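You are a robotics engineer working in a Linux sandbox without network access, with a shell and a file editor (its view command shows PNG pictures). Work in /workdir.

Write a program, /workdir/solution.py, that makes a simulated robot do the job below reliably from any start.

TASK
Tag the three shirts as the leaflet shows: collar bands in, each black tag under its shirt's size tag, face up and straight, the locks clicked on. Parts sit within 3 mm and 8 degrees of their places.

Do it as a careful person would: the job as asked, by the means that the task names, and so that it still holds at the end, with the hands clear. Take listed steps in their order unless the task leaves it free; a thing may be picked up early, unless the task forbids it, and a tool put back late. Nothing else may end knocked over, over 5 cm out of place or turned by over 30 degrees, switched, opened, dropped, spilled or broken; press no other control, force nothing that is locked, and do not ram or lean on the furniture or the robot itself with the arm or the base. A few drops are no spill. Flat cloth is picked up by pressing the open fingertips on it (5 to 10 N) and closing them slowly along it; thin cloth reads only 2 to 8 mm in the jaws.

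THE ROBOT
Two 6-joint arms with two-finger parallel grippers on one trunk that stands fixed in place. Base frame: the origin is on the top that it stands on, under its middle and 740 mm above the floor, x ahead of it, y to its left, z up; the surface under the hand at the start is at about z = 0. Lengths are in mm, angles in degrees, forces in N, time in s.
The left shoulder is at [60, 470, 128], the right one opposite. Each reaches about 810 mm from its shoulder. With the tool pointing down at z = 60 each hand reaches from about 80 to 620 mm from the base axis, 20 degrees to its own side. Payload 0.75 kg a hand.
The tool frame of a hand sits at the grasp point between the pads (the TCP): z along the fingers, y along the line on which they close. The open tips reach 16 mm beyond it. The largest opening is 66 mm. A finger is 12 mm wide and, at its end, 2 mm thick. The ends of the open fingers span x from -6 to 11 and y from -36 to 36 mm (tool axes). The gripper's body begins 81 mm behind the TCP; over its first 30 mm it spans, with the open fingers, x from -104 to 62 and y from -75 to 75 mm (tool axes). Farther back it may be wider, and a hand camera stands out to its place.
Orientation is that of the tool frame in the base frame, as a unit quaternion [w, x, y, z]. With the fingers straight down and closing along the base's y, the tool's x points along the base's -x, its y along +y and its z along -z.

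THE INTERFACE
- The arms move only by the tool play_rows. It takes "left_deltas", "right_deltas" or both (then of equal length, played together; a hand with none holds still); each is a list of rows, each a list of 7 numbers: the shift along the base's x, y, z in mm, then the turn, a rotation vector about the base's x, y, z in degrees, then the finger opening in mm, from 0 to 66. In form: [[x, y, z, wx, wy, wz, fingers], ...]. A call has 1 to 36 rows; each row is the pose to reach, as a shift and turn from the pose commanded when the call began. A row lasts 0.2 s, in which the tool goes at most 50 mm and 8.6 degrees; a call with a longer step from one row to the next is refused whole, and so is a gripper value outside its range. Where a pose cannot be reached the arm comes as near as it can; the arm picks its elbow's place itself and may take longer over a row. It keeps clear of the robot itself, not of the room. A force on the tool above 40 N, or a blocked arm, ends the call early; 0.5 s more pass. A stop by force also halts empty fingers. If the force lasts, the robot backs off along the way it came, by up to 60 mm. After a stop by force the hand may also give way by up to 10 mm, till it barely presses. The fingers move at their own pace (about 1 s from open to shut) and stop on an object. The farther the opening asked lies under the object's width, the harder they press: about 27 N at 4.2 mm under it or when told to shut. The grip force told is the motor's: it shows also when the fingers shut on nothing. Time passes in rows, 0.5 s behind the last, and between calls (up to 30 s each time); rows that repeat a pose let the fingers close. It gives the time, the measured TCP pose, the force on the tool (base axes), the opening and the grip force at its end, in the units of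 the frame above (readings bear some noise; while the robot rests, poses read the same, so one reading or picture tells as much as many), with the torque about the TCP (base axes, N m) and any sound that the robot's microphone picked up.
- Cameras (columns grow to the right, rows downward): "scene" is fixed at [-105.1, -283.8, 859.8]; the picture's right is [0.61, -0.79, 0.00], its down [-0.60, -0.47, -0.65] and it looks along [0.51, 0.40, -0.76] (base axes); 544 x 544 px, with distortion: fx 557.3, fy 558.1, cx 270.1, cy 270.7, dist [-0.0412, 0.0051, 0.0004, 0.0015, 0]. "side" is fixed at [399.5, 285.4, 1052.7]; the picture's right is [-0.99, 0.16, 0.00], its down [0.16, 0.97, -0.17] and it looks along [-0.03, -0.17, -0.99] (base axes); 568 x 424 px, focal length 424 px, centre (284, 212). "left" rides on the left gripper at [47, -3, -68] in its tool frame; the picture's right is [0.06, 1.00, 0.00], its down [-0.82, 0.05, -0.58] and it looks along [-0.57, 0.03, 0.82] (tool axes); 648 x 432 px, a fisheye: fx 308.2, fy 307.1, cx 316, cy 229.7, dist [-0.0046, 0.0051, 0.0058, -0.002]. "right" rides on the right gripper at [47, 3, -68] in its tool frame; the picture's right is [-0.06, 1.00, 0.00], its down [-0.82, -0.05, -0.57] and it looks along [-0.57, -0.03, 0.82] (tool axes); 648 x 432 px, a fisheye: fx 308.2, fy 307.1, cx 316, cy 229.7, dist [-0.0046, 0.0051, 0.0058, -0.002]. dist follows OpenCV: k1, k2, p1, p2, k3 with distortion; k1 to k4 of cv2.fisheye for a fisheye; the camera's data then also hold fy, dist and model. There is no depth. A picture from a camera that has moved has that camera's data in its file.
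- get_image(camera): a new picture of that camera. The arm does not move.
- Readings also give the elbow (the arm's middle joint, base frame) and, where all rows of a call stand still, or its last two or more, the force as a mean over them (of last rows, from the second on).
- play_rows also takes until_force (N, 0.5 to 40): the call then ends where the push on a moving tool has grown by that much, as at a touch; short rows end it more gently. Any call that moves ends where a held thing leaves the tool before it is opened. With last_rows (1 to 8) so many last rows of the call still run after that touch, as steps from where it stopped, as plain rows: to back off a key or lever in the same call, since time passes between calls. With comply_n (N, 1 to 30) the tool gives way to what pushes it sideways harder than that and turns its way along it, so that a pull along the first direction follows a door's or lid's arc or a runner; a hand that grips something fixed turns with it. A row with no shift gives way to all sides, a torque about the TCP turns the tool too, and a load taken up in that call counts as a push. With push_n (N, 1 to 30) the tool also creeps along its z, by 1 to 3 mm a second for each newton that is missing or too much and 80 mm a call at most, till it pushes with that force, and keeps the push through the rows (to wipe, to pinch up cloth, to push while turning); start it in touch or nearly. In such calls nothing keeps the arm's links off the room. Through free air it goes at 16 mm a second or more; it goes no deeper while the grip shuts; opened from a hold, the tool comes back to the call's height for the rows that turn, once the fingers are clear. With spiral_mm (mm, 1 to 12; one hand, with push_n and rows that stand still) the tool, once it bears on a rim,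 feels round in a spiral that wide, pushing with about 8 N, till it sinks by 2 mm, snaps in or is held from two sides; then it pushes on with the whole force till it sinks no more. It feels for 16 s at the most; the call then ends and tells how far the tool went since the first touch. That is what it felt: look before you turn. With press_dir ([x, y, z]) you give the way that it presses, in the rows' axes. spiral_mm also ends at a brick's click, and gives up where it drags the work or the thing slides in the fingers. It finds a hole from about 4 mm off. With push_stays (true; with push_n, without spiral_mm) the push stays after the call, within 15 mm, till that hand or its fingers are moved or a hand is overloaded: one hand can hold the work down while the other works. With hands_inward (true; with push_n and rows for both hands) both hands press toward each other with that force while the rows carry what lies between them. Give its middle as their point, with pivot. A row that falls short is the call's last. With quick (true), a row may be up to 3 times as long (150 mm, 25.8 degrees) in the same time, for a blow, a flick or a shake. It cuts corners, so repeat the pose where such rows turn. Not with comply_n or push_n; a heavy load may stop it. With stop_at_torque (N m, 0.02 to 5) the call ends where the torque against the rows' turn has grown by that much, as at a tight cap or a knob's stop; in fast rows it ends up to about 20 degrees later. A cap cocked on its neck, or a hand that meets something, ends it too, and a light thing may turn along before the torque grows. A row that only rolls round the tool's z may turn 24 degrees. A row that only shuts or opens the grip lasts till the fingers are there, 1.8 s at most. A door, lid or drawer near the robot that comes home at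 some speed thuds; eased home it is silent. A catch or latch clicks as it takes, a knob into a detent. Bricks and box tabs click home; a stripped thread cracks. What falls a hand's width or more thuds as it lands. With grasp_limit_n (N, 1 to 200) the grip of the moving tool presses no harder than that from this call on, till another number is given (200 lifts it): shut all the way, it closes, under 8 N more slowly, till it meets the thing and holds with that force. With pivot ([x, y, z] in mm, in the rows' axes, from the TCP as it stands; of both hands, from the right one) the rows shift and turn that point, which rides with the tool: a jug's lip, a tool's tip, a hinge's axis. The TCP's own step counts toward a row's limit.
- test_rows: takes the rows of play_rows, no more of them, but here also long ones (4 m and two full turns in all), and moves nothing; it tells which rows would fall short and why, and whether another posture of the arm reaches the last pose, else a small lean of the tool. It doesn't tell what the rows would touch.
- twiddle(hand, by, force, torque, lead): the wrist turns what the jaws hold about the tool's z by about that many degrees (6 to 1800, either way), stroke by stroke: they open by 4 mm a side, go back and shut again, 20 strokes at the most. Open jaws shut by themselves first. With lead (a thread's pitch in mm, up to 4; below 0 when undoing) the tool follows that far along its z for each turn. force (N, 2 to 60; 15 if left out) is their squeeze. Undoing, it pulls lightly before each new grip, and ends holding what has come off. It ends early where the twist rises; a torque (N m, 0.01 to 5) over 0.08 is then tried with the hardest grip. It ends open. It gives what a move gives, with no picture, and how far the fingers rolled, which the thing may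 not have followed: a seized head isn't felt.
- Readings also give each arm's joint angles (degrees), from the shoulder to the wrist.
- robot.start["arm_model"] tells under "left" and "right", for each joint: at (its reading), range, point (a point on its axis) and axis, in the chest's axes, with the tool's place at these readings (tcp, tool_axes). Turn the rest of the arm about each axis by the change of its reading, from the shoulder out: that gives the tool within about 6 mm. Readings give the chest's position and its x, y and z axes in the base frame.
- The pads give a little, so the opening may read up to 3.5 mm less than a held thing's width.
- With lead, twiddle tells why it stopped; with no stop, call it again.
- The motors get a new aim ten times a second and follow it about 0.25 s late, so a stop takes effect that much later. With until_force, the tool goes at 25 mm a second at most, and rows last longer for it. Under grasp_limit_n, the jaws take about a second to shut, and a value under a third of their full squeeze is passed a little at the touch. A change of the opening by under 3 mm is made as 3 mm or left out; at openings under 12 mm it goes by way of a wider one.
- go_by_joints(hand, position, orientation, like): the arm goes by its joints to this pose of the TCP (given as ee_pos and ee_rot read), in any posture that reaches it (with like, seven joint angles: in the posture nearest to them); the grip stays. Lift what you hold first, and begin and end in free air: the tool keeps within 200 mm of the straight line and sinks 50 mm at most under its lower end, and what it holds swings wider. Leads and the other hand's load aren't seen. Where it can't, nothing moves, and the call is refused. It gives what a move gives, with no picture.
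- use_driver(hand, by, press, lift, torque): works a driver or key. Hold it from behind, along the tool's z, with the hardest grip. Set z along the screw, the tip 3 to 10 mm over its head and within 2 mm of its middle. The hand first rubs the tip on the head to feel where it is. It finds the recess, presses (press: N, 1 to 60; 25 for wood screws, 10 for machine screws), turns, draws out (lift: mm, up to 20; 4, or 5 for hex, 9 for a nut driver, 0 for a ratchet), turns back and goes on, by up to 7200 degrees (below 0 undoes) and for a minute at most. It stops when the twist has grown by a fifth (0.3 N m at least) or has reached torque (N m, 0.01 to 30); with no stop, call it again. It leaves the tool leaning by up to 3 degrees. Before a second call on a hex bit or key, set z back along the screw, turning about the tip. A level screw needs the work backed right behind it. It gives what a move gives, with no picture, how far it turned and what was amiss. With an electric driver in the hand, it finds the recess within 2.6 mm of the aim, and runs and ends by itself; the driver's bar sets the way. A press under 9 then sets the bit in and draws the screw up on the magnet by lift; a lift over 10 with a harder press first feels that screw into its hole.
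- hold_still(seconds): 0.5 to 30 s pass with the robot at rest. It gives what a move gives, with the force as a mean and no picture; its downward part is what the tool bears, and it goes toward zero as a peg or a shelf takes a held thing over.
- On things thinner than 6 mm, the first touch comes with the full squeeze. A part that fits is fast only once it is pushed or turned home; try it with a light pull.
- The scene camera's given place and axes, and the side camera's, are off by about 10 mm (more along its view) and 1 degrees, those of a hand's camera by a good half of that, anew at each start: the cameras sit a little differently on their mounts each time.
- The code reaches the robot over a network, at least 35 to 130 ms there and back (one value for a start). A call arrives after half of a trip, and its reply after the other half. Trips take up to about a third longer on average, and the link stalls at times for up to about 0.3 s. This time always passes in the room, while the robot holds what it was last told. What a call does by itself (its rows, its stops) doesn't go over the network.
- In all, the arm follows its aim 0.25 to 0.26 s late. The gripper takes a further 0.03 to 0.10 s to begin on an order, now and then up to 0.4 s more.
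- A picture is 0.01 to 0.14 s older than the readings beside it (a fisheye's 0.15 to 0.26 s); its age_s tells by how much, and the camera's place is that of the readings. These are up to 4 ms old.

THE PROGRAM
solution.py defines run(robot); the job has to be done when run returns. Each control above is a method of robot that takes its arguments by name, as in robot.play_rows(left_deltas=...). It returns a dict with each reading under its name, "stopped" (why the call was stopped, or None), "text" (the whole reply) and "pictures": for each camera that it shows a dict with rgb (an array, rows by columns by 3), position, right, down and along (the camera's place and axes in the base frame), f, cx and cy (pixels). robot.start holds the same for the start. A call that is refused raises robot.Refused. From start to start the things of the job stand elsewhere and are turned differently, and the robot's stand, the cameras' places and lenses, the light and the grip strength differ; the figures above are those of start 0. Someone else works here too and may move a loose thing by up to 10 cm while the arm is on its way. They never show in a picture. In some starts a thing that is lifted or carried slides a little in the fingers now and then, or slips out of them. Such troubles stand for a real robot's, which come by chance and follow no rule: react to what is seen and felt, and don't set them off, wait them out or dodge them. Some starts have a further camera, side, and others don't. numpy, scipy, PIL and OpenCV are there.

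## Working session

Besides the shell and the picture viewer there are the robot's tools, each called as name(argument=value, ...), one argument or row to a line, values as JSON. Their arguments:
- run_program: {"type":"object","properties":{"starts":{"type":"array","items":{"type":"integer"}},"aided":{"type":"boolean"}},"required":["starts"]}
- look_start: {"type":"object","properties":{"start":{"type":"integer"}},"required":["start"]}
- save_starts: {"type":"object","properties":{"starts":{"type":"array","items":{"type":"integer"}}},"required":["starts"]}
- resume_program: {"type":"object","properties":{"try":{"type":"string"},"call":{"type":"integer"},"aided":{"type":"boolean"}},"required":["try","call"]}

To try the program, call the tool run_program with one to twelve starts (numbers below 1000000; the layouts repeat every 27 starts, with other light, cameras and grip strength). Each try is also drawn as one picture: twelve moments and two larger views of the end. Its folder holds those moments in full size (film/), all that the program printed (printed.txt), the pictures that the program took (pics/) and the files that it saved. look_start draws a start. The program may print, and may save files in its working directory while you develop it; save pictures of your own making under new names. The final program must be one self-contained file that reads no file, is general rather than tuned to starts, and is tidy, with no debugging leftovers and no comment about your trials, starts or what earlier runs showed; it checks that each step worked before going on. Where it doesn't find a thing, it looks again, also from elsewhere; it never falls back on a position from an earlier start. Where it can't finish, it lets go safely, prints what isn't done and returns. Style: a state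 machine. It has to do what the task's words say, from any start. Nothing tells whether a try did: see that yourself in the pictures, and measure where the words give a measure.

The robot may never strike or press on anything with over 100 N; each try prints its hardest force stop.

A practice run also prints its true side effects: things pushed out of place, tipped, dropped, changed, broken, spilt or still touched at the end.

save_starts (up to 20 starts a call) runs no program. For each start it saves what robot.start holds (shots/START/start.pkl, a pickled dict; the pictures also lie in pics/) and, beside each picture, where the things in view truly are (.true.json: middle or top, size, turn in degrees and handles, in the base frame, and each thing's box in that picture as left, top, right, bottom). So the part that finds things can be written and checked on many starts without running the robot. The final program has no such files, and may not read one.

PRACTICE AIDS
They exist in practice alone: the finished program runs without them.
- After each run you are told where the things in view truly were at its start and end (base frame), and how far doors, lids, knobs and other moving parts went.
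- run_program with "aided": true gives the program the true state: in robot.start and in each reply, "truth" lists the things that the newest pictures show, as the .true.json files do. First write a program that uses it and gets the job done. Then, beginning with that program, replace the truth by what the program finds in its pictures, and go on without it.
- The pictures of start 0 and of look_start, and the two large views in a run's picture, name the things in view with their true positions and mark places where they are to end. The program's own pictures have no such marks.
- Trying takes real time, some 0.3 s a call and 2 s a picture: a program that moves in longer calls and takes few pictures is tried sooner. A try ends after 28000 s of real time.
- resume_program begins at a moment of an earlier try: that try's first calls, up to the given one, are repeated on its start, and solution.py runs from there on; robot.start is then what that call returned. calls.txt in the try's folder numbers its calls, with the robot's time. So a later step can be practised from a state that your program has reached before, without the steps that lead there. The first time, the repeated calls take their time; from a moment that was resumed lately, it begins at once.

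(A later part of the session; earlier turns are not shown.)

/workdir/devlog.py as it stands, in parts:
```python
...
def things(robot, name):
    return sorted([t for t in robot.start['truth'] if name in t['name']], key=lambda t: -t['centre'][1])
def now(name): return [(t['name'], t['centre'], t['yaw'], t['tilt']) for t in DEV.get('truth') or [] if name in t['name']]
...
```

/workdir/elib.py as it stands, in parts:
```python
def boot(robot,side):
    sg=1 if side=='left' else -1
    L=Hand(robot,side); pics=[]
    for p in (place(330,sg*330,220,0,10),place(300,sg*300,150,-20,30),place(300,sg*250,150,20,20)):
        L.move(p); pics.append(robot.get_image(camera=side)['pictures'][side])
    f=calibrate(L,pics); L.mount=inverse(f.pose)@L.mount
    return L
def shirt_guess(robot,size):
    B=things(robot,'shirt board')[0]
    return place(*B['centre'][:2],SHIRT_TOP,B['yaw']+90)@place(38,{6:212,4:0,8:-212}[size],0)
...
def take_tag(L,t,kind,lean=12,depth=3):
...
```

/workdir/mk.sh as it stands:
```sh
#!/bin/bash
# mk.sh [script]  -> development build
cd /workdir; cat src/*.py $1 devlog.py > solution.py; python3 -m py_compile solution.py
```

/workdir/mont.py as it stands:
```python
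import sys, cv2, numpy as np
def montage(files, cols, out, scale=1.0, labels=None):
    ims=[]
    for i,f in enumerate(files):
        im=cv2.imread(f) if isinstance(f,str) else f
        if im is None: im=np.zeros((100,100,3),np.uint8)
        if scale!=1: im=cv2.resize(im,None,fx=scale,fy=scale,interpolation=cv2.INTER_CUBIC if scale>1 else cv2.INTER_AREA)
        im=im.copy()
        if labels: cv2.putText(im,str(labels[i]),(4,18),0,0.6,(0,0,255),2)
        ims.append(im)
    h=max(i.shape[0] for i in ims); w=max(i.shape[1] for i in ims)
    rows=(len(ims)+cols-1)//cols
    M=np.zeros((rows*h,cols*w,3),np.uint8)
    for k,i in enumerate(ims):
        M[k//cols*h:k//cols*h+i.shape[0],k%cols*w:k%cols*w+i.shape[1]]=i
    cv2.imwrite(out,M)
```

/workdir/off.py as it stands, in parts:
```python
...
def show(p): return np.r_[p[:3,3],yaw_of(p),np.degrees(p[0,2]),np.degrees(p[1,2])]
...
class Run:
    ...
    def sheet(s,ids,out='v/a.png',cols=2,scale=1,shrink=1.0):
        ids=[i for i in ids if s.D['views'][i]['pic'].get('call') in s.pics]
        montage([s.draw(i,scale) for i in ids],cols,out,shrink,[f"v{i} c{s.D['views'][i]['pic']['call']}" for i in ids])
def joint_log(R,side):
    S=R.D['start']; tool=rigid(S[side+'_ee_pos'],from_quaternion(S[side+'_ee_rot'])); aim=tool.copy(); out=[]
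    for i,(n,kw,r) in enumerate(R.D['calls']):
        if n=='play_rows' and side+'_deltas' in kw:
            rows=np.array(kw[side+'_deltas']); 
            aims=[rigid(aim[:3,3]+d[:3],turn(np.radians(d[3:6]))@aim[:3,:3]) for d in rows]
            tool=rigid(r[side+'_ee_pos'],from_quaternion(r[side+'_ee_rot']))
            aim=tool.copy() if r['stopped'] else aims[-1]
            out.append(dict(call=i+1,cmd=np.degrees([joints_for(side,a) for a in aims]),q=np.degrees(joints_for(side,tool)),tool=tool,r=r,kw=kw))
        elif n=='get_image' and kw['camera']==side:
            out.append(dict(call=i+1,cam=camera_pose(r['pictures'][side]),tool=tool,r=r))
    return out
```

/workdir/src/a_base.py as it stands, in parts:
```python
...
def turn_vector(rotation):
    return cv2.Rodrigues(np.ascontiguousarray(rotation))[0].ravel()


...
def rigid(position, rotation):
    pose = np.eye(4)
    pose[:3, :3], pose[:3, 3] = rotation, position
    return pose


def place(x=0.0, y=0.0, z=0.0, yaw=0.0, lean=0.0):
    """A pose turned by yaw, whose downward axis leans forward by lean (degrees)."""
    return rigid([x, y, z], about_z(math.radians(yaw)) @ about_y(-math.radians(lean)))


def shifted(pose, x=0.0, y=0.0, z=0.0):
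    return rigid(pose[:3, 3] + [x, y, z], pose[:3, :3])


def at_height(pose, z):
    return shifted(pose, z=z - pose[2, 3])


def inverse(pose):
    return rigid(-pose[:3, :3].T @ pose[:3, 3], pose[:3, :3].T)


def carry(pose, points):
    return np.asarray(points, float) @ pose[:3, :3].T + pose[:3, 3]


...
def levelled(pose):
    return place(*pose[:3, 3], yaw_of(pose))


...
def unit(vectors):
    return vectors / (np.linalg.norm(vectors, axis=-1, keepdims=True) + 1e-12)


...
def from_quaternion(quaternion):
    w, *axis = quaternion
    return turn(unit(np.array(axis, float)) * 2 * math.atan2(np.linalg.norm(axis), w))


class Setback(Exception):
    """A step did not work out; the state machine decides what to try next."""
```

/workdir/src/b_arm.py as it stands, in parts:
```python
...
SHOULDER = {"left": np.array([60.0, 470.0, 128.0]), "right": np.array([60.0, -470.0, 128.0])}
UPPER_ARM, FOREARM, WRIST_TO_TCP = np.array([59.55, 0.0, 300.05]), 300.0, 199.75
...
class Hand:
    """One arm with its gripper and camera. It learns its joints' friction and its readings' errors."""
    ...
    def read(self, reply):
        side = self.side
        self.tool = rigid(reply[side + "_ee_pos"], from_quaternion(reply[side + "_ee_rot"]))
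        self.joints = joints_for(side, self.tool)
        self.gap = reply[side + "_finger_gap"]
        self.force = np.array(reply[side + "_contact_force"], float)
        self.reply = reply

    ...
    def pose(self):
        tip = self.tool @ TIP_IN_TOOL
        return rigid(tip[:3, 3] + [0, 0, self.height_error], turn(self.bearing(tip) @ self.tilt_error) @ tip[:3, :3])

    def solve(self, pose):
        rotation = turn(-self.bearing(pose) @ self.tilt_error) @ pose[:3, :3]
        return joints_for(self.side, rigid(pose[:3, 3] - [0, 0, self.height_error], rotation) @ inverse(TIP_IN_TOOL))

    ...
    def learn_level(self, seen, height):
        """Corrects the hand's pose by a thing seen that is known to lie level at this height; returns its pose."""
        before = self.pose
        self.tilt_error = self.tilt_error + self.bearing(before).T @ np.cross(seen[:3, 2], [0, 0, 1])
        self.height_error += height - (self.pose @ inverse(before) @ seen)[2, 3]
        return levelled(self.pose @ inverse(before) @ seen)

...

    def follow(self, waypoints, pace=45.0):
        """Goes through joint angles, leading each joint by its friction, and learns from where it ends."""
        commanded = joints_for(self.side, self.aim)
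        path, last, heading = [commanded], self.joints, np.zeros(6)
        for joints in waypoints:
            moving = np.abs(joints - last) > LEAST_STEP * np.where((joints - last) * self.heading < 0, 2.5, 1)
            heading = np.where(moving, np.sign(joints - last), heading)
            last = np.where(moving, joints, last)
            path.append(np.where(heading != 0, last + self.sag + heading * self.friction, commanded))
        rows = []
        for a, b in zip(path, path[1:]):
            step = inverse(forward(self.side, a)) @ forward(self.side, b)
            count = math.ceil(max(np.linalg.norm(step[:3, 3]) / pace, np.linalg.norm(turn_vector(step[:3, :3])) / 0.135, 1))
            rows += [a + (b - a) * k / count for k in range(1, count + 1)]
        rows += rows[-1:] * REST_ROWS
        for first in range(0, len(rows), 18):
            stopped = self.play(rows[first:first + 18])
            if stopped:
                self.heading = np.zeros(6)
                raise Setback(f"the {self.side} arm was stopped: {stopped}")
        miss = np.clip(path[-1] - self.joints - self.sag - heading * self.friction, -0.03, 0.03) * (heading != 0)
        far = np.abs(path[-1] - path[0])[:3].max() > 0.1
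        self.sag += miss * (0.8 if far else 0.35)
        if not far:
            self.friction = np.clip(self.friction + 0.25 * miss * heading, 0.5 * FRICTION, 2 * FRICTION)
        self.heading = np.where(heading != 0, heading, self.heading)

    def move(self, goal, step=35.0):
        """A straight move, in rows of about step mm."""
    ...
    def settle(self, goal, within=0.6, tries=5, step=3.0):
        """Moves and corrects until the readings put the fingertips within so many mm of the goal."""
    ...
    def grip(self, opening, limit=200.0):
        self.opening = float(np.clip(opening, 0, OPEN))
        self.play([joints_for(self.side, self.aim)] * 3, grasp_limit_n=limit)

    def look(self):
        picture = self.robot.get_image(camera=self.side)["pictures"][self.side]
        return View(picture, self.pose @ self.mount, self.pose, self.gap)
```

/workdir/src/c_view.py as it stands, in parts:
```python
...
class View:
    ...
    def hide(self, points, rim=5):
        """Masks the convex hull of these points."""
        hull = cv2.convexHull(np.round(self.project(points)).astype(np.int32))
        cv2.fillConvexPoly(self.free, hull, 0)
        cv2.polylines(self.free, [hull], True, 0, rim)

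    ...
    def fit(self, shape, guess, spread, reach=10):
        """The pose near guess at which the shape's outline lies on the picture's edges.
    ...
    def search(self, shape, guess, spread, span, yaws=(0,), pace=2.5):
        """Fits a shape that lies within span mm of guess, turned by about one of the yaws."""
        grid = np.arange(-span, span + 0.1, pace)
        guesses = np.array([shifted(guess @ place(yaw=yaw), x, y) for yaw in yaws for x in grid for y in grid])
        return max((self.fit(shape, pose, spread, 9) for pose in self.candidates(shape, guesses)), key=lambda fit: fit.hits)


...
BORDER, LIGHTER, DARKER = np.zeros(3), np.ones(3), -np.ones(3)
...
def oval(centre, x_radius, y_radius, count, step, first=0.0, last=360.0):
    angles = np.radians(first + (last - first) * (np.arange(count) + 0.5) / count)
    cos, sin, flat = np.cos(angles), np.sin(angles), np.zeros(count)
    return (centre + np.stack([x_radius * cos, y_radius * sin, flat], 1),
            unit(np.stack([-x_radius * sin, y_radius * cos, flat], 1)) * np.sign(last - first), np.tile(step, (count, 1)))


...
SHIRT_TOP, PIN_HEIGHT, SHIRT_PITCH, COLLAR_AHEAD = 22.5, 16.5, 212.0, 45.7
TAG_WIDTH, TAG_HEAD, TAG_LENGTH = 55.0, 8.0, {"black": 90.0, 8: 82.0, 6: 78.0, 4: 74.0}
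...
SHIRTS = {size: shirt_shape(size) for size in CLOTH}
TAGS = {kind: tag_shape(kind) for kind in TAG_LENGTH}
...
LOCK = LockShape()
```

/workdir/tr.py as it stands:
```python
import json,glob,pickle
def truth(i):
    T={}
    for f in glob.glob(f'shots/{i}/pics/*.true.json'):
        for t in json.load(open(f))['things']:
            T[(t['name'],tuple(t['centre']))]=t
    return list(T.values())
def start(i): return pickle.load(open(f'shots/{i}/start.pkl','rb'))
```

run_program(
  starts=[2],
  aided=true,
)

```text
start 2: the program ran to its end; ended at 91 s after 91 calls; force stops 0; side effects: none; picture: runs/013_start2/film.png
truly, at the start (base frame, mm): shirt board middle [260.0, 54.0, 20.0], turned -95.0 degrees; collar band middle [199.0, 450.0, 10.0], turned -114.0 degrees; black hang tag middle [477.0, 342.0, 14.0], turned -89.0 degrees; size six tag middle [483.0, 96.0, 14.0], turned -89.0 degrees; collar band middle [318.0, 504.0, 10.0], turned -78.0 degrees; black hang tag middle [480.0, 178.0, 14.0], turned -89.0 degrees; size four tag middle [487.0, -68.0, 14.0], turned -89.0 degrees; collar band middle [408.0, 442.0, 10.0], turned -85.0 degrees; black hang tag middle [482.0, 14.0, 14.0], turned -89.0 degrees; size eight tag middle [478.0, 260.0, 14.0], turned -89.0 degrees; tag lock middle [506.0, -147.0, 12.0], turned 91.0 degrees; tag lock middle [470.0, -190.0, 12.0], turned 91.0 degrees; tag lock middle [507.0, -231.0, 12.0], turned 91.0 degrees; tag rack middle [484.0, 62.0, 7.0], turned -89.0 degrees; thumb nut middle [310.0, -425.0, 7.0], turned 90.0 degrees; eyelet middle [370.0, -425.0, 8.0], turned 90.0 degrees
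truly, at the end (base frame, mm): shirt board middle [260.0, 54.0, 20.0], turned -95.0 degrees; collar band middle [199.0, 450.0, 10.0], turned -114.0 degrees; black hang tag middle [477.0, 342.0, 14.0], turned -89.0 degrees; size six tag middle [483.0, 96.0, 14.0], turned -89.0 degrees; collar band middle [362.0, 259.0, 32.0], turned -94.0 degrees; black hang tag middle [480.0, 178.0, 14.0], turned -89.0 degrees; size four tag middle [487.0, -68.0, 14.0], turned -89.0 degrees; collar band middle [344.0, 47.0, 32.0], turned -92.0 degrees; black hang tag middle [482.0, 14.0, 14.0], turned -89.0 degrees; size eight tag middle [478.0, 260.0, 14.0], turned -89.0 degrees; tag lock middle [506.0, -147.0, 12.0], turned 91.0 degrees; tag lock middle [470.0, -190.0, 12.0], turned 91.0 degrees; tag lock middle [507.0, -231.0, 12.0], turned 91.0 degrees; tag rack middle [484.0, 62.0, 7.0], turned -89.0 degrees; tagging leaflet middle [674.0, 29.0, 133.0], turned -94.0 degrees; thumb nut middle [310.0, -425.0, 7.0], turned 90.0 degrees
 row 1, 2 (row 1: the arm would meet the robot's body; short by 82.0 mm and 30.0 de")
(-90, 0, True, "left hand would fall short: row 1, 2 (row 1: the arm would meet the robot's body; short by 64.0 mm and 22.0 de")
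(60, 0, True, "left hand would fall short: row 1, 2 (row 1: the arm would meet the robot's body; short by 83.0 mm and 21.0 de")
(-60, 0, True, "left hand would fall short: row 1, 2 (row 1: the arm would meet the robot's body; short by 66.0 mm and 15.0 de")
190 470 [(True, 'left hand would fall shor'), (True, 'every row is in reach'), (True, 'every row is in reach'), (True, 'left hand would fall shor'), (True, 'left hand would fall shor'), (True, 'left hand would fall shor'), (True, 'left hand would fall shor')]
190 430 [(True, 'left hand would fall shor'), (True, 'every row is in reach'), (True, 'every row is in reach'), (True, 'left hand would fall shor'), (True, 'left hand would fall shor'), (True, 'left hand would fall shor'), (True, 'left hand would fall shor')]
190 520 [(True, 'left hand would fall shor'), (True, 'every row is in reach'), (True, 'every row is in reach'), (True, 'left hand would fall shor'), (True, 'left hand would fall shor'), (True, 'left hand would fall shor'), (True, 'left hand would fall shor')]
band [319.06 503.36  19.41  13.15   0.03  -0.2 ] 94 0.98 0.48 1.0
band [318.02 503.75  19.96  13.62   0.07  -0.75] 96 1.0 0.24 0.99
gap 46.7
held [ 0.51  0.79  4.95 89.47 -0.39 -0.02] 29 0.38 46.7
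held [ 0.95 -0.01  3.07 90.37 -2.82 -0.05] 42 0.55
shirt 112 0.97 0.7
held [ 1.8   0.12 -0.33 90.29 -7.9   0.03] 72 0.95
shirt 103 0.98 0.59
[45.58 -0.33 33.02]
[45.38 -0.34 21.12]
in [45.43 -0.27 20.01  0.1   0.14  2.59] 70
after [45.01 -0.77 19.22  0.78 -0.21 -0.62] 96 [('collar band', [199.0, 450.0, 10.0], -114.0, 0), ('collar band', [362.0, 259.0, 32.0], -94.0, 0), ('collar band', [408.0, 442.0, 10.0], -85.0, 0)]
band [407.63 442.41  19.39   5.96  -0.14  -0.31] 96 1.0 0.61 0.89
band [408.34 442.43  19.21   4.57  -0.6   -0.28] 79 0.99 0.52 0.86
gap 2.4
held [  2.08 -31.93   5.82   3.79   9.12   1.19] 48 0.96 2.7
held [  2.16 -32.01   5.79   4.03   8.78   1.24] 49 0.98
shirt 40 1.0 3.4
held [  2.21 -32.08   5.67   4.01   8.7    1.32] 49 0.98
shirt 43 1.0 1.97
[46.28  0.95 33.59]
[45.82  0.66 22.3 ]
in [46.89  0.82 22.95  0.87 -1.37  1.73] 47
after [47.09  0.14 17.82  3.44 -0.38  0.2 ] 76 [('collar band', [199.0, 450.0, 10.0], -114.0, 0), ('collar band', [362.0, 259.0, 32.0], -94.0, 0), ('collar band', [344.0, 47.0, 32.0], -92.0, 0)]
```

```bash
cd /workdir && head -8 runs/013_start2/printed.txt; cat > t.py <<'E'
from off import *
R=Run('013*')
for n,kw,r in R.D['calls']:
    if n=='test_rows': last=r
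print(last.keys())
print([r['text'] for n,kw,r in R.D['calls'] if n=='test_rows'][7])
n=len(R.D['views']); print(n)
R.sheet([3,4,6,8,10,13,14,15],cols=2)
E
python3 t.py
```

```text
(0, 0, True, "left hand would fall short: row 1, 2 (row 1: the arm would meet the robot's body; short by 58.0 mm and 3.0 deg")
(0, -15, True, "left hand would fall short: row 1, 2 (row 1: the arm would meet the robot's body; short by 56.0 mm and 5.0 deg")
(0, -30, True, "left hand would fall short: row 1, 2 (row 1: the arm would meet the robot's body; short by 50.0 mm and 8.0 deg")
(90, 0, True, "left hand would fall short: row 1, 2 (row 1: the arm would meet the robot's body; short by 82.0 mm and 30.0 de")
(-90, 0, True, "left hand would fall short: row 1, 2 (row 1: the arm would meet the robot's body; short by 64.0 mm and 22.0 de")
(60, 0, True, "left hand would fall short: row 1, 2 (row 1: the arm would meet the robot's body; short by 83.0 mm and 21.0 de")
(-60, 0, True, "left hand would fall short: row 1, 2 (row 1: the arm would meet the robot's body; short by 66.0 mm and 15.0 de")
190 470 [(True, 'left hand would fall shor'), (True, 'every row is in reach'), (True, 'every row is in reach'), (True, 'left hand would fall shor'), (True, 'left hand would fall shor'), (True, 'left hand would fall shor'), (True, 'left hand would fall shor')]
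dict_keys(['stopped', 'text', 'left hand would fall short', 'truth', 'pictures'])
left hand would fall short: row 2 (row 2: the arm would meet the robot's body; short by 7.0 mm and 0.0 degrees; no clear posture reaches the last pose from here; it does with the tool turned by [-15.0, 0.0, 0.0] degrees about the base axes)
16
```

View /workdir/v/a.png

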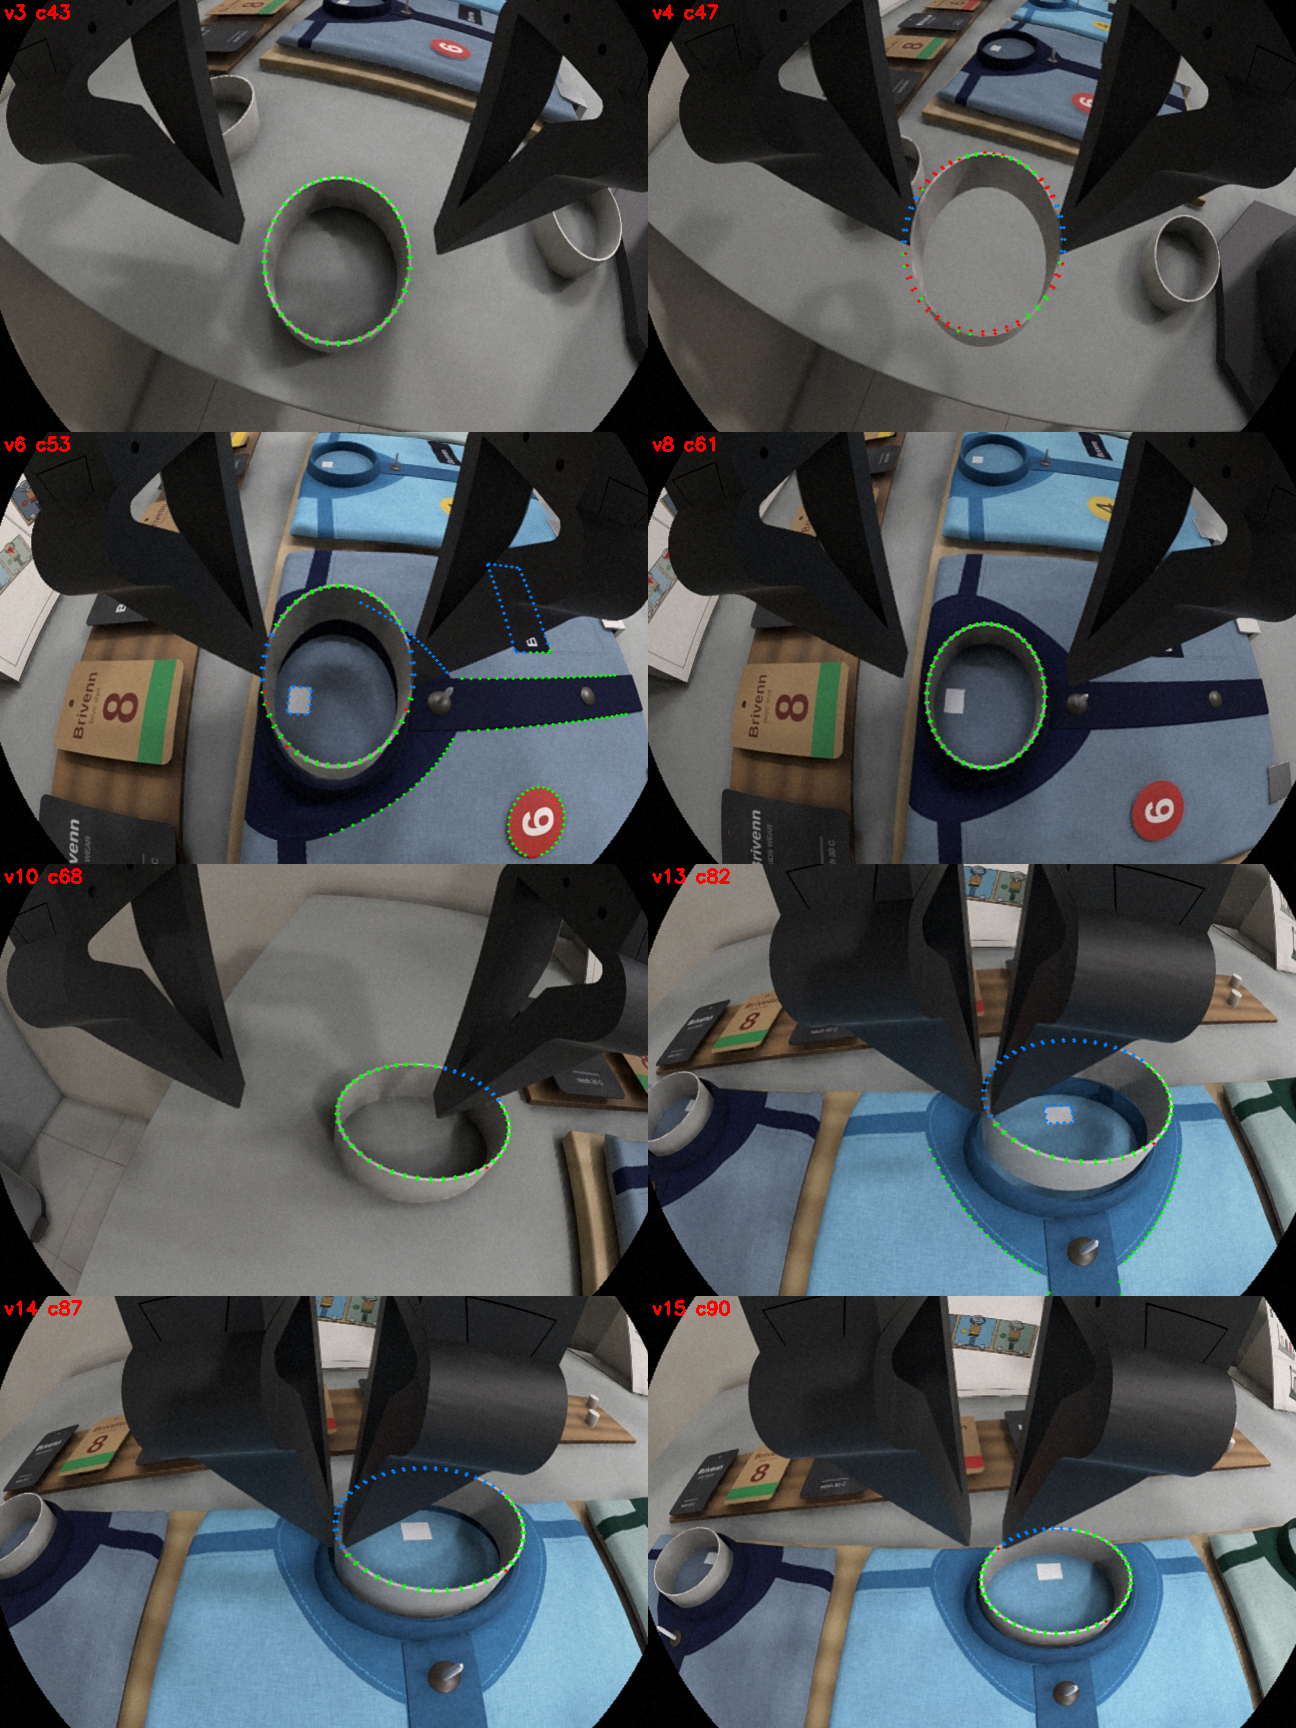

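```bash
cd /workdir && cat >> elib.py <<'E'
def lock_hull(): return np.vstack([oval((0,0,z),7,7,12,LIGHTER)[0] for z in (0,-14)])
E
cat > e7.py <<'E'


def run(robot):
    L=boot(robot,'right')
    for t,size,off,mode in zip(things(robot,'tag lock')[::-1],(8,4),((0,0),(2,0)),('plain','spiral')):
        g=shirt_guess(robot,size); L.grip(66)
        L.move(g@place(-30,0,80,0,10)); s=L.look().search(SHIRTS[size],g,(3,3,3,8,8,8),15,(-4,0,4)); g=L.learn_level(s.pose,SHIRT_TOP)
        b=place(*t['centre'][:2],19); grasp=place(0,0,-9,0,15)
        L.move(shifted(b@grasp,x=-20,z=100))
        for z in (55,16):
            L.settle(shifted(b@grasp,z=z),1.5,2,25)
            f=L.look().search(LOCK,b,(1,1,0.1,8,8,2),8 if z>20 else 2); print('lock',show(f.pose),f.hits,round(f.share,2),round(f.doubt,2),round(f.tilt_doubt,2)); b=levelled(f.pose)
        L.grip(30)
        L.settle(b@grasp,1,3); L.grip(0); held=inverse(L.pose)@b; print('gap',L.gap,L.reply['right_grip_force'])
        L.move(shifted(L.pose,z=60),15)
        f=L.look().fit(LOCK,L.pose@held,(2,2,0.1,3,3,3)); print('held',show(held),show(inverse(L.pose)@f.pose),f.hits,round(f.share,2),L.gap); held=inverse(L.pose)@f.pose
        for x,z,span in ((-25,60,6),(0,45,2)):
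            L.settle(g@place(x,0,z)@inverse(held),1,2,25)
            v=L.look(); f=v.fit(LOCK,L.pose@held,(1,1,0.1,2,2,2)); held=inverse(L.pose)@f.pose; print('held',show(held),f.hits,round(f.share,2))
            v.hide(carry(f.pose,lock_hull())); s=v.search(SHIRTS[size],g,(3,3,3,8,8,8),span,(-3,0,3)); g=L.learn_level(s.pose,SHIRT_TOP); print('shirt',s.hits,round(s.share,2),round(s.doubt,2))
        rel=lambda: (inverse(g)@L.pose@held)[:3,3]
        L.settle(g@place(*off,35)@inverse(held),0.6,3); print(rel())
        def tell(): print(rel(),L.force,L.gap,L.reply['stopped'],[l for l in L.reply['text'].split('\n') if not l.startswith(('left','right','chest','time'))])
        if mode=='plain':
            for z in (29,25,22,19,16,12,8,4):
                try: L.move(g@place(*off,z)@inverse(held),3)
                except Setback as e: print(e)
                tell()
                if 'click' in L.reply['text']: print(L.reply.keys()); break
        else:
            L.move(g@place(*off,31)@inverse(held),3); tell()
            r=robot.play_rows(right_deltas=[[0,0,0,0,0,0,0]]*10,push_n=28,spiral_mm=4,press_dir=[0,0,-1]); L.read(r); L.aim=L.tool.copy(); tell()
        L.look(); L.grip(30); L.move(shifted(L.pose,z=30),8); L.look(); print(now('lock'))
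        L.move(shifted(L.pose,z=50))
E
cat elib.py e7.py > e.py; ./mk.sh e.py
```

```text
(no output)
```

run_program(
  starts=[2],
  aided=true,
)

```text
start 2: the program ran to its end; ended at 111 s after 72 calls; force stops 1, the hardest at 40 N; side effects: none; picture: runs/014_start2/film.png
truly, at the start (base frame, mm): shirt board middle [260.0, 54.0, 20.0], turned -95.0 degrees; collar band middle [199.0, 450.0, 10.0], turned -114.0 degrees; black hang tag middle [477.0, 342.0, 14.0], turned -89.0 degrees; size six tag middle [483.0, 96.0, 14.0], turned -89.0 degrees; collar band middle [318.0, 504.0, 10.0], turned -78.0 degrees; black hang tag middle [480.0, 178.0, 14.0], turned -89.0 degrees; size four tag middle [487.0, -68.0, 14.0], turned -89.0 degrees; collar band middle [408.0, 442.0, 10.0], turned -85.0 degrees; black hang tag middle [482.0, 14.0, 14.0], turned -89.0 degrees; size eight tag middle [478.0, 260.0, 14.0], turned -89.0 degrees; tag lock middle [506.0, -147.0, 12.0], turned 91.0 degrees; tag lock middle [470.0, -190.0, 12.0], turned 91.0 degrees; tag lock middle [507.0, -231.0, 12.0], turned 91.0 degrees; tag rack middle [484.0, 62.0, 7.0], turned -89.0 degrees; thumb nut middle [310.0, -425.0, 7.0], turned 90.0 degrees; eyelet middle [370.0, -425.0, 8.0], turned 90.0 degrees
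truly, at the end (base frame, mm): shirt board middle [261.0, 54.0, 20.0], turned -95.0 degrees; collar band middle [199.0, 450.0, 10.0], turned -114.0 degrees; black hang tag middle [477.0, 342.0, 14.0], turned -89.0 degrees; size six tag middle [483.0, 96.0, 14.0], turned -89.0 degrees; collar band middle [318.0, 504.0, 10.0], turned -78.0 degrees; black hang tag middle [480.0, 178.0, 14.0], turned -89.0 degrees; size four tag middle [487.0, -68.0, 14.0], turned -89.0 degrees; collar band middle [408.0, 442.0, 10.0], turned -85.0 degrees; black hang tag middle [482.0, 14.0, 14.0], turned -89.0 degrees; size eight tag middle [478.0, 260.0, 14.0], turned -89.0 degrees; tag lock middle [506.0, -147.0, 12.0], turned 91.0 degrees; tag lock middle [298.0, 51.0, 37.0], turned 104.0 degrees; tag lock middle [278.0, -161.0, 35.0], turned 83.0 degrees; tag rack middle [484.0, 62.0, 7.0], turned -89.0 degrees; tagging leaflet middle [674.0, 29.0, 133.0], turned -94.0 degrees
0.02] 45 0.94 1.05 0.8
lock [ 506.07 -227.32   17.13   -0.     -0.02    0.27] 45 0.94 0.57 0.73
gap 12.2 33.5
held [ 1.24  1.45  9.58 -0.13 15.11 -0.34] [ 1.46 -0.11  9.98 -0.11 14.51 -0.27] 22 1.0 12.2
held [ 1.29 -0.09 10.24 -0.08 14.41 -0.17] 21 0.95
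shirt 134 0.99 0.18
held [ 1.16 -0.03 10.49 -0.05 14.29 -0.03] 21 0.95
shirt 100 1.0 0.19
[ 0.05 -0.04 34.56]
[-0.1   0.44 29.46] [0.7 1.1 5.8] 12.2 None []
[ 0.43  0.21 25.86] [-1.2  1.4  4.8] 12.2 None []
[ 0.29 -0.22 22.55] [-0.2  1.   5.7] 12.2 None []
[ 0.53  0.24 19.66] [-0.7 -0.6  7.8] 12.2 None []
[ 0.8   0.59 19.36] [-1.4  3.8 16.6] 12.2 None []
[ 0.75  0.28 18.16] [-2.6  0.1 25.3] 12.2 None ['heard: snap']
[ 0.69  0.33 16.55] [-5.7 -5.8 28.3] 12.2 None []
the right arm was stopped: stopped in row 7 (right hand): the force on the tool passed its limit at 40 N (the readings are from after the stop); the commanded pose is now the measured one
[ 1.81  0.26 14.45] [0.2 0.7 3.8] 12.2 stopped in row 7 (right hand): the force on the tool passed its limit at 40 N (the readings are from after the stop); the commanded pose is now the measured one ['stops so far: 1, the hardest at 40 N', 'stopped in row 7 (right hand): the force on the tool passed its limit at 40 N (the readings are from after the stop); the commanded pose is now the measured one']
[('tag lock', [506.0, -147.0, 12.0], 91.0, 0), ('tag lock', [470.0, -190.0, 12.0], 91.0, 0), ('tag lock', [278.0, -161.0, 35.0], 83.0, 0)]
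lock [ 467.59 -185.9    16.67   -0.     -0.15    0.06] 44 0.92 1.14 0.81
lock [ 468.69 -184.9    15.53    0.      0.03    0.24] 46 0.96 0.56 0.71
gap 11.9 33.1
held [ 2.12 -0.1   9.11  0.17 14.85  0.13] [ 2.26  0.01  9.47  0.22 14.19  0.32] 19 0.9 11.9
held [ 2.26 -0.08  9.44  0.22 14.08  0.32] 17 0.81
shirt 134 0.98 0.17
held [ 2.14 -0.04  9.67  0.22 14.02  0.31] 17 0.81
shirt 89 1.0 0.29
[ 3.14  0.74 37.45]
[ 3.05 -0.22 28.45] [ -5.5 -14.9   0.8] 11.9 None ['stops so far: 1, the hardest at 40 N']
[ 0.93  0.78 19.15] [2.7 7.8 5.6] 11.9 stopped in row 10 (right hand): it sank and bears again, or is held from two sides; the commanded pose is now the measured one ['the right tool went since the first touch: [-0.8, -0.5, -7.8]', 'stops so far: 1, the hardest at 40 N', 'stopped in row 10 (right hand): it sank and bears again, or is held from two sides; the commanded pose is now the measured one']
[('tag lock', [506.0, -147.0, 12.0], 91.0, 0), ('tag lock', [298.0, 51.0, 37.0], 104.0, 0), ('tag lock', [278.0, -161.0, 35.0], 83.0, 0)]
```

```bash
cd /workdir && cat > t.py <<'E'
from off import *
R=Run('014*')
for n,kw,r in R.D['calls']:
    if 'snap' in r['text']: print({k:v for k,v in r.items() if not k.startswith(('left','right','truth','text'))})
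n=len(R.D['views']); print(n)
R.sheet([3,4,6,7,8,15,16,17][:8] if n>17 else [3,4,6,7,8,n-3,n-2,n-1],cols=2)
E
python3 t.py
```

```text
{'stopped': None, 'time_s': 48.0, 'chest position': [0.1, -0.1, 128.0], 'chest axes': [[1.0, 0.0, 0.0002], [0.0, 1.0, -0.0001], [-0.0002, 0.0001, 1.0]], 'heard': 'snap', 'pictures': {}}
17
```

View /workdir/v/a.png

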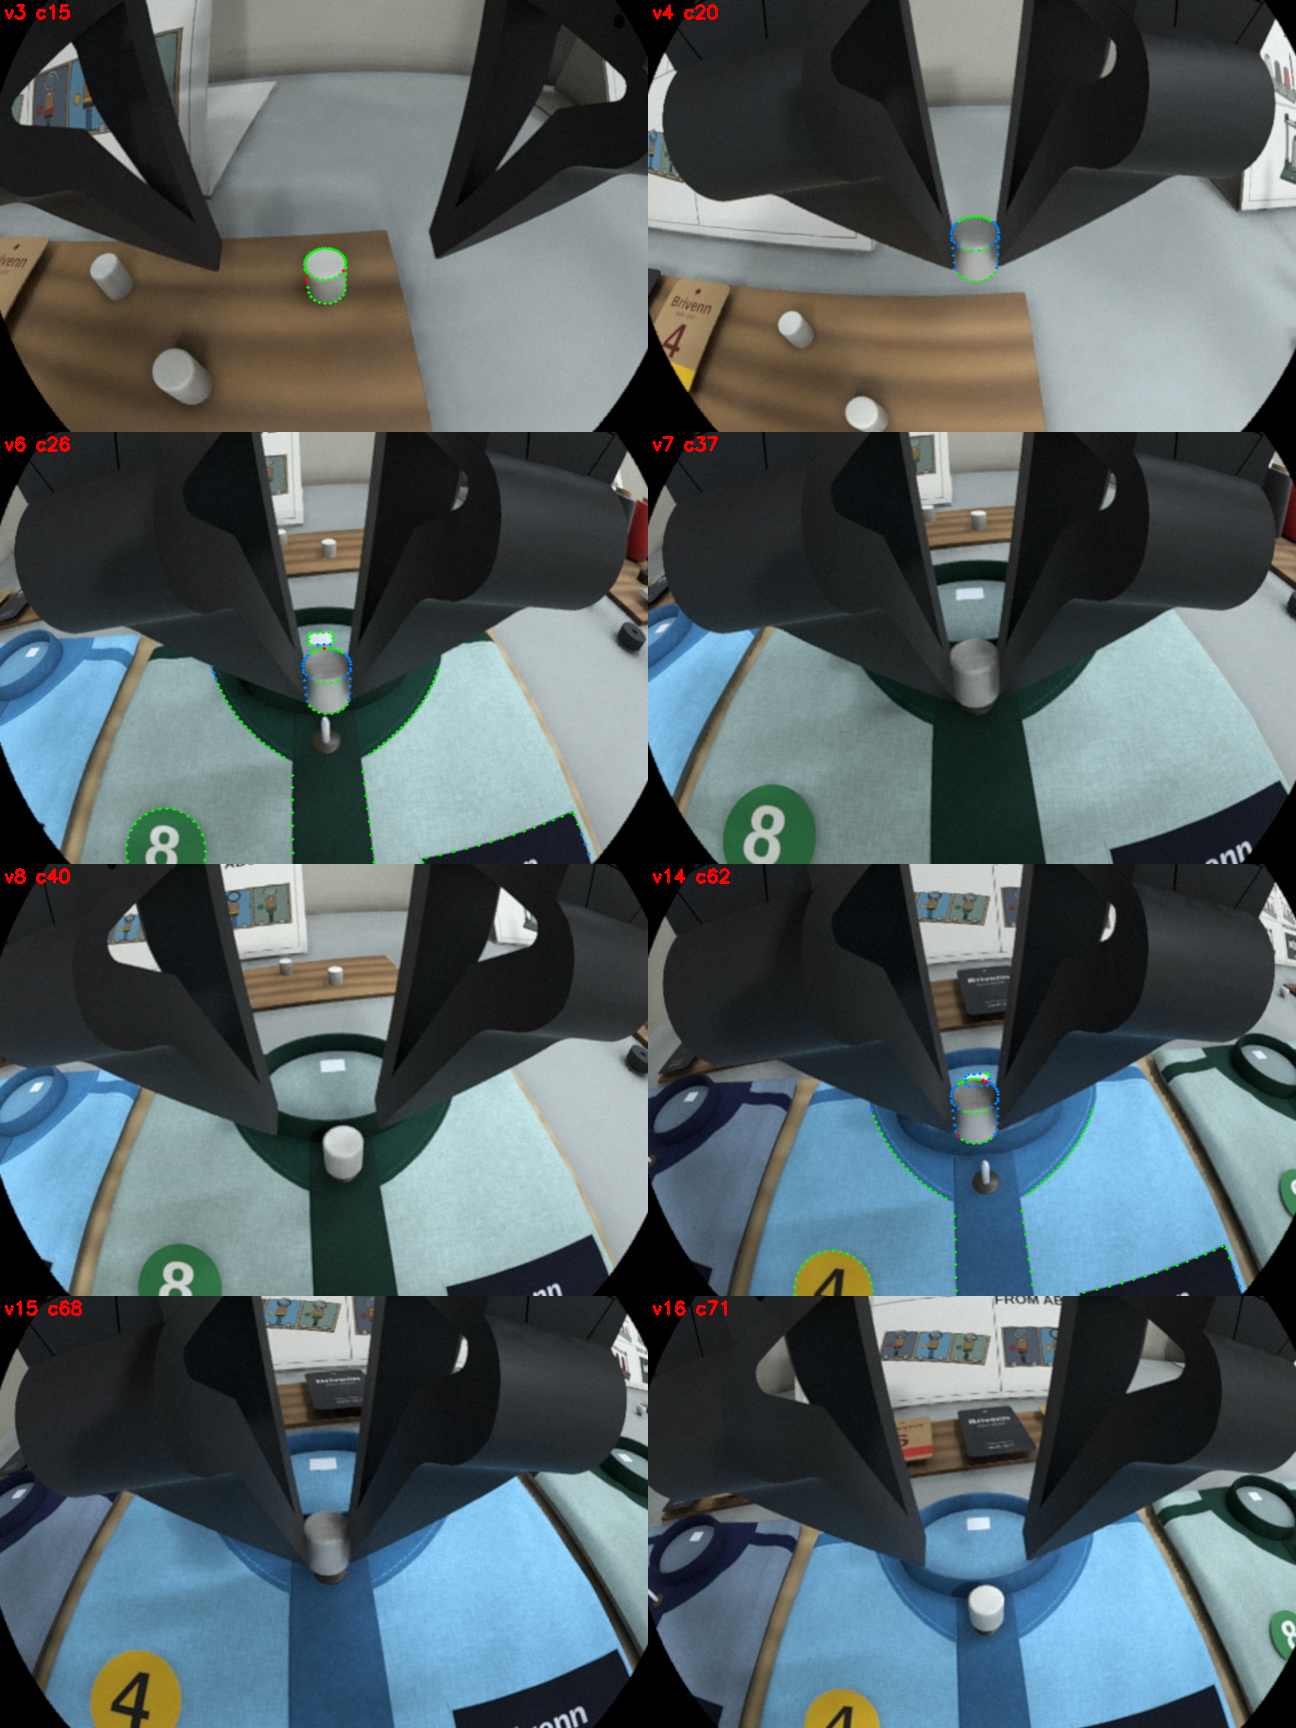

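```bash
cd /workdir && cat > e7.py <<'E'


def run(robot):
    L=boot(robot,'left'); g=shirt_guess(robot,4)
    L.move(g@place(-90,0,90,0,10)); s=L.look().search(SHIRTS[4],g,(3,3,3,8,8,8),15,(-4,0,4)); g=L.learn_level(s.pose,SHIRT_TOP)
    L.move(g@place(-170,0,70,0,0)); L.look()
    L.move(g@place(-110,30,50,-70,20)); L.look()
    tags=[(things(robot,'black hang')[0],'black'),(things(robot,'size eight')[0],8),(things(robot,'black hang')[1],'black')]
    g6=shirt_guess(robot,6)
    for (t,kind),spot in zip(tags,(g@place(-25,0,0),g6@place(-35,58,0),place(430,380,0))):
        held=take_tag(L,t,kind,5,3)
        L.move(at_height(spot,80)@inverse(held))
        L.settle(shifted(spot,z=12)@inverse(held),1.5,2,15)
        L.move(shifted(spot,z=4.5)@inverse(held),3)
        L.grip(66); L.move(shifted(L.pose,z=12),5)
        f=L.look().search(TAGS[kind],shifted(spot,z=1.5),(3,3,3,8,8,8),4); print('lies',show(f.pose),f.hits,[n for n in now('tag') if math.dist(n[1][:2],spot[:2,3])<60])
        tag=levelled(f.pose); c=TAG_LENGTH[kind]/2-8
        L.settle(tag@place(-c,0,3,0,0),1,3)
        for z in (0,-2,-4,-6,-8):
            L.move(tag@place(-c,0,z,0,0),3); print(z,(inverse(tag)@L.pose)[:3,3],L.force,end=' | ')
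            if (inverse(tag)@L.pose)[2,3]>z+3: break
        L.grip(0,5); print('gap',L.gap); L.look()
        try: L.move(shifted(L.pose,z=25),5)
        except Setback as e: print(e)
        print('gap',L.gap); L.look(); print([n for n in now('tag') if math.dist(n[1][:2],spot[:2,3])<60])
        L.move(shifted(L.pose,z=-20),5); L.grip(66); L.move(shifted(L.pose,z=50))
E
cat elib.py e7.py > e.py; ./mk.sh e.py
```

```text
(no output)
```

run_program(
  starts=[2],
  aided=true,
)

```text
start 2: the program ran to its end; ended at 144 s after 87 calls; force stops 1, the hardest at 50 N; side effects: shirt board is still touched; brand tag is still touched; picture: runs/015_start2/film.png
truly, at the start (base frame, mm): shirt board middle [260.0, 54.0, 20.0], turned -95.0 degrees; collar band middle [199.0, 450.0, 10.0], turned -114.0 degrees; black hang tag middle [477.0, 342.0, 14.0], turned -89.0 degrees; size six tag middle [483.0, 96.0, 14.0], turned -89.0 degrees; collar band middle [318.0, 504.0, 10.0], turned -78.0 degrees; black hang tag middle [480.0, 178.0, 14.0], turned -89.0 degrees; size four tag middle [487.0, -68.0, 14.0], turned -89.0 degrees; collar band middle [408.0, 442.0, 10.0], turned -85.0 degrees; black hang tag middle [482.0, 14.0, 14.0], turned -89.0 degrees; size eight tag middle [478.0, 260.0, 14.0], turned -89.0 degrees; tag lock middle [506.0, -147.0, 12.0], turned 91.0 degrees; tag lock middle [470.0, -190.0, 12.0], turned 91.0 degrees; tag lock middle [507.0, -231.0, 12.0], turned 91.0 degrees; tag rack middle [484.0, 62.0, 7.0], turned -89.0 degrees; thumb nut middle [310.0, -425.0, 7.0], turned 90.0 degrees; eyelet middle [370.0, -425.0, 8.0], turned 90.0 degrees
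truly, at the end (base frame, mm): shirt board middle [260.0, 54.0, 20.0], turned -95.0 degrees; collar band middle [199.0, 450.0, 10.0], turned -114.0 degrees; black hang tag middle [235.0, 57.0, 25.0], turned -96.0 degrees; size six tag middle [483.0, 96.0, 14.0], turned -89.0 degrees; collar band middle [318.0, 504.0, 10.0], turned -78.0 degrees; black hang tag middle [395.0, 379.0, 25.0], turned -93.0 degrees; size four tag middle [487.0, -68.0, 14.0], turned -89.0 degrees; collar band middle [408.0, 442.0, 10.0], turned -85.0 degrees; black hang tag middle [482.0, 14.0, 14.0], turned -89.0 degrees; size eight tag middle [256.0, 327.0, 22.0], turned -96.0 degrees; tag lock middle [506.0, -147.0, 12.0], turned 91.0 degrees; tag lock middle [470.0, -190.0, 12.0], turned 91.0 degrees; tag lock middle [507.0, -231.0, 12.0], turned 91.0 degrees; tag rack middle [484.0, 62.0, 7.0], turned -89.0 degrees; thumb nut middle [310.0, -425.0, 7.0], turned 90.0 degrees; eyelet middle [370.0, -425.0, 8.0], turned 90.0 degrees
held black [36.75  0.19  2.15  0.24  4.3   0.26] 72 54.8
lies [267.79  52.68  24.54  -5.39   0.09   0.09] 82 [('black hang tag', [235.0, 57.0, 25.0], -96.0, 0)]
0 [-36.5   -2.19   3.36] [  6.9 -13.8  -2.1] | gap 0.0
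gap 0.0
[('black hang tag', [235.0, 57.0, 25.0], -96.0, 0)]
held 8 [33.4  -0.05 -0.09 -0.17  4.61 -0.31] 82 54.5
lies [285.43 323.16  22.03  -4.94  -0.09  -0.14] 106 [('size eight tag', [256.0, 327.0, 22.0], -96.0, 0)]
0 [-31.39  -0.2    0.61] [1.7 0.6 6.6] | -2 [-31.86   0.14  -0.78] [-1.9  2.  14.6] | -4 [-31.67  -0.12  -0.9 ] [ 2.   3.9 21.8] | gap 63.2
gap 29.7
[('size eight tag', [256.0, 327.0, 22.0], -96.0, 0)]
held black [37.83  0.22  0.08  0.27  4.78  0.23] 70 54.8
Traceback (most recent call last):
  File "solution.py", line 633, in run
    try: _run(Spy(robot))
         ~~~~^^^^^^^^^^^^
  File "solution.py", line 564, in run
    L.settle(shifted(spot,z=12)@inverse(held),1.5,2,15)
    ~~~~~~~~^^^^^^^^^^^^^^^^^^^^^^^^^^^^^^^^^^^^^^^^^^^
  File "solution.py", line 236, in settle
    self.move(goal, step)
    ~~~~~~~~~^^^^^^^^^^^^
  File "solution.py", line 226, in move
    self.follow([np.clip(self.solve(pose), JOINT_LOW - 0.07, JOINT_HIGH + 0.07) for pose in poses],
    ~~~~~~~~~~~^^^^^^^^^^^^^^^^^^^^^^^^^^^^^^^^^^^^^^^^^^^^^^^^^^^^^^^^^^^^^^^^^^^^^^^^^^^^^^^^^^^^
  File "solution.py", line 206, in follow
    raise Setback(f"the {self.side} arm was stopped: {stopped}")
<run_path>.Setback: the left arm was stopped: stopped in row 9 (left hand): the force on the tool passed its limit at 50 N (the readings are from after the stop); the commanded pose is now the measured one
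```

```bash
cd /workdir && cat > fr.py <<'E'
from off import *
import collections
def gather(names):
    D=[]
    for nm in names:
      for d in sorted(glob.glob('/workdir/runs/'+nm)):
        R=Run(d)
        for side in ('left','right'):
            J=[e for e in joint_log(R,side) if 'cam' not in e]
            for a,b in zip(J,J[1:]):
                if b['r']['stopped'] or a['r']['stopped']: break
                if len(b['cmd'])<4 or np.abs(b['cmd'][-1]-b['cmd'][-3]).max()>1e-6: continue
                if b['r'][side+'_contact_force'][2]>12: continue
                w=b['tool'][:3,3]-WRIST_TO_TCP*b['tool'][:3,2]-SHOULDER[side]
                cm=np.vstack([a['cmd'][-1:],b['cmd']]); steps=np.diff(cm,axis=0)
                for j in range(6):
                    s=steps[:,j][np.abs(steps[:,j])>1e-3]
                    if len(s) and (np.all(s>0) or np.all(s<0)) and (b['q'][j]-a['q'][j])*s[0]>0 and abs(b['q'][j]-a['q'][j])>0.2:
                        D.append((d[-10:]+side[0],j,np.sign(s[0]),math.hypot(w[0],w[1]),b['cmd'][-1][j]-b['q'][j],abs(s[-1])))
    return D
if __name__=='__main__':
    D=gather(sys.argv[1:])
    for j in range(6):
        for sg in (1,-1):
            out=[]
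            for lo in range(150,600,90):
                v=np.array([d[4] for d in D if d[1]==j and d[2]==sg and lo<=d[3]<lo+90])
                out.append('%5.2f±%.2f(%3d)'%(np.median(v),1.48*np.median(np.abs(v-np.median(v))),len(v)) if len(v) else ' '*15)
            print(j,'%+d'%sg,*out)
E
python3 fr.py '009*' '011*' '013*' '014*' '015*'
```

```text
0 +1                 -0.06±0.28( 26) -0.13±0.21( 12)  0.34±0.16( 12) -0.08±0.08(  5)
0 -1 -0.60±0.08(  7) -0.16±0.34( 22) -0.44±0.16( 12)  0.03±0.13( 13) -0.34±0.12(  2)
1 +1  1.94±0.08(  2)  1.71±0.24( 44)  1.35±0.18( 26)  1.15±0.22( 29)  0.95±0.22(  6)
1 -1 -0.27±0.16(  7)  0.00±0.28( 29) -0.79±0.40( 15) -1.32±0.19( 15) -1.82±0.10(  6)
2 +1  0.61±0.34(  8) -0.21±0.24( 35) -0.26±0.24( 25) -0.77±0.28( 20) -0.57±0.40(  9)
2 -1 -0.92±0.00(  1) -0.97±0.27( 33) -0.88±0.45( 19) -1.51±0.34( 27) -1.79±0.22( 10)
3 +1  1.46±0.33(  6)  0.14±0.30( 29)  0.79±0.17( 17) -0.04±0.71( 20)  0.71±0.19(  7)
3 -1                  0.08±0.26( 31)  0.42±0.41( 16) -0.48±0.34( 19)  0.65±0.12(  4)
4 +1 -0.38±0.00(  1) -0.06±0.19( 34) -0.22±0.57( 16)  0.78±0.26( 25)  0.81±0.21(  9)
4 -1 -0.76±0.32(  6) -0.43±0.25( 45) -0.31±0.31( 25)  0.53±0.24( 20)  0.43±0.25( 11)
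5 +1                 -0.13±0.44( 29) -0.32±0.38( 24)  0.41±0.29( 16) -0.20±0.15(  6)
5 -1 -0.69±0.03(  3) -0.40±0.41( 36) -0.65±0.49( 21)  0.18±0.49( 18) -0.37±0.49(  2)
```

```bash
cd /workdir && python3 - <<'E'
s=open('src/a_base.py').read()
s=s.replace('''class Setback(Exception):''','''def to_quaternion(rotation):
    vector = turn_vector(rotation)
    half = np.linalg.norm(vector) / 2
    return [math.cos(half), *(unit(vector) * math.sin(half)).tolist()]


class Setback(Exception):''')
open('src/a_base.py','w').write(s)
s=open('src/b_arm.py').read()
s=s.replace('''    def follow(self''','''    def anchor(self, rise):
        """Rises by an absolute command, so that the commanded pose is known exactly."""
        aim = shifted(self.tool, z=rise)
        self.read(self.robot.go_by_joints(hand=self.side, position=aim[:3, 3].tolist(), orientation=to_quaternion(aim[:3, :3]),
                                          like=self.reply[self.side + "_joint angles"]))
        self.aim = aim

    def follow(self''')
open('src/b_arm.py','w').write(s)
s=open('off.py').read()
s=s.replace("        elif n=='get_image' and kw","        elif n=='go_by_joints' and kw['hand']==side: aim=rigid(kw['position'],from_quaternion(kw['orientation']))\n        elif n=='get_image' and kw")
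open('off.py','w').write(s)
E
cat > e6.py <<'E'


def run(robot):
    rng=np.random.default_rng(3)
    for side,sg in (('left',1),('right',-1)):
        L=Hand(robot,side); L.anchor(20)
        for x,y,yaw,lean in ((250,450,0,-15),(350,400,0,0),(460,400,0,15),(280,250,0,12),(330,250,0,0),(480,250,0,25),(300,130,0,10),(480,100,0,22),(300,30,0,12),(330,-20,0,20),(200,-40,0,0)):
            goal=place(x,sg*y,90,yaw,lean); L.move(goal); q=L.solve(goal)
            for k in range(2):
                d=rng.choice([-1,1],6)*np.radians(0.6)
                L.follow([q-d,q+d],3); L.follow([q-d],3)
        L.move(place(300,sg*330,200))
E
./mk.sh e6.py
```

```text
(no output)
```

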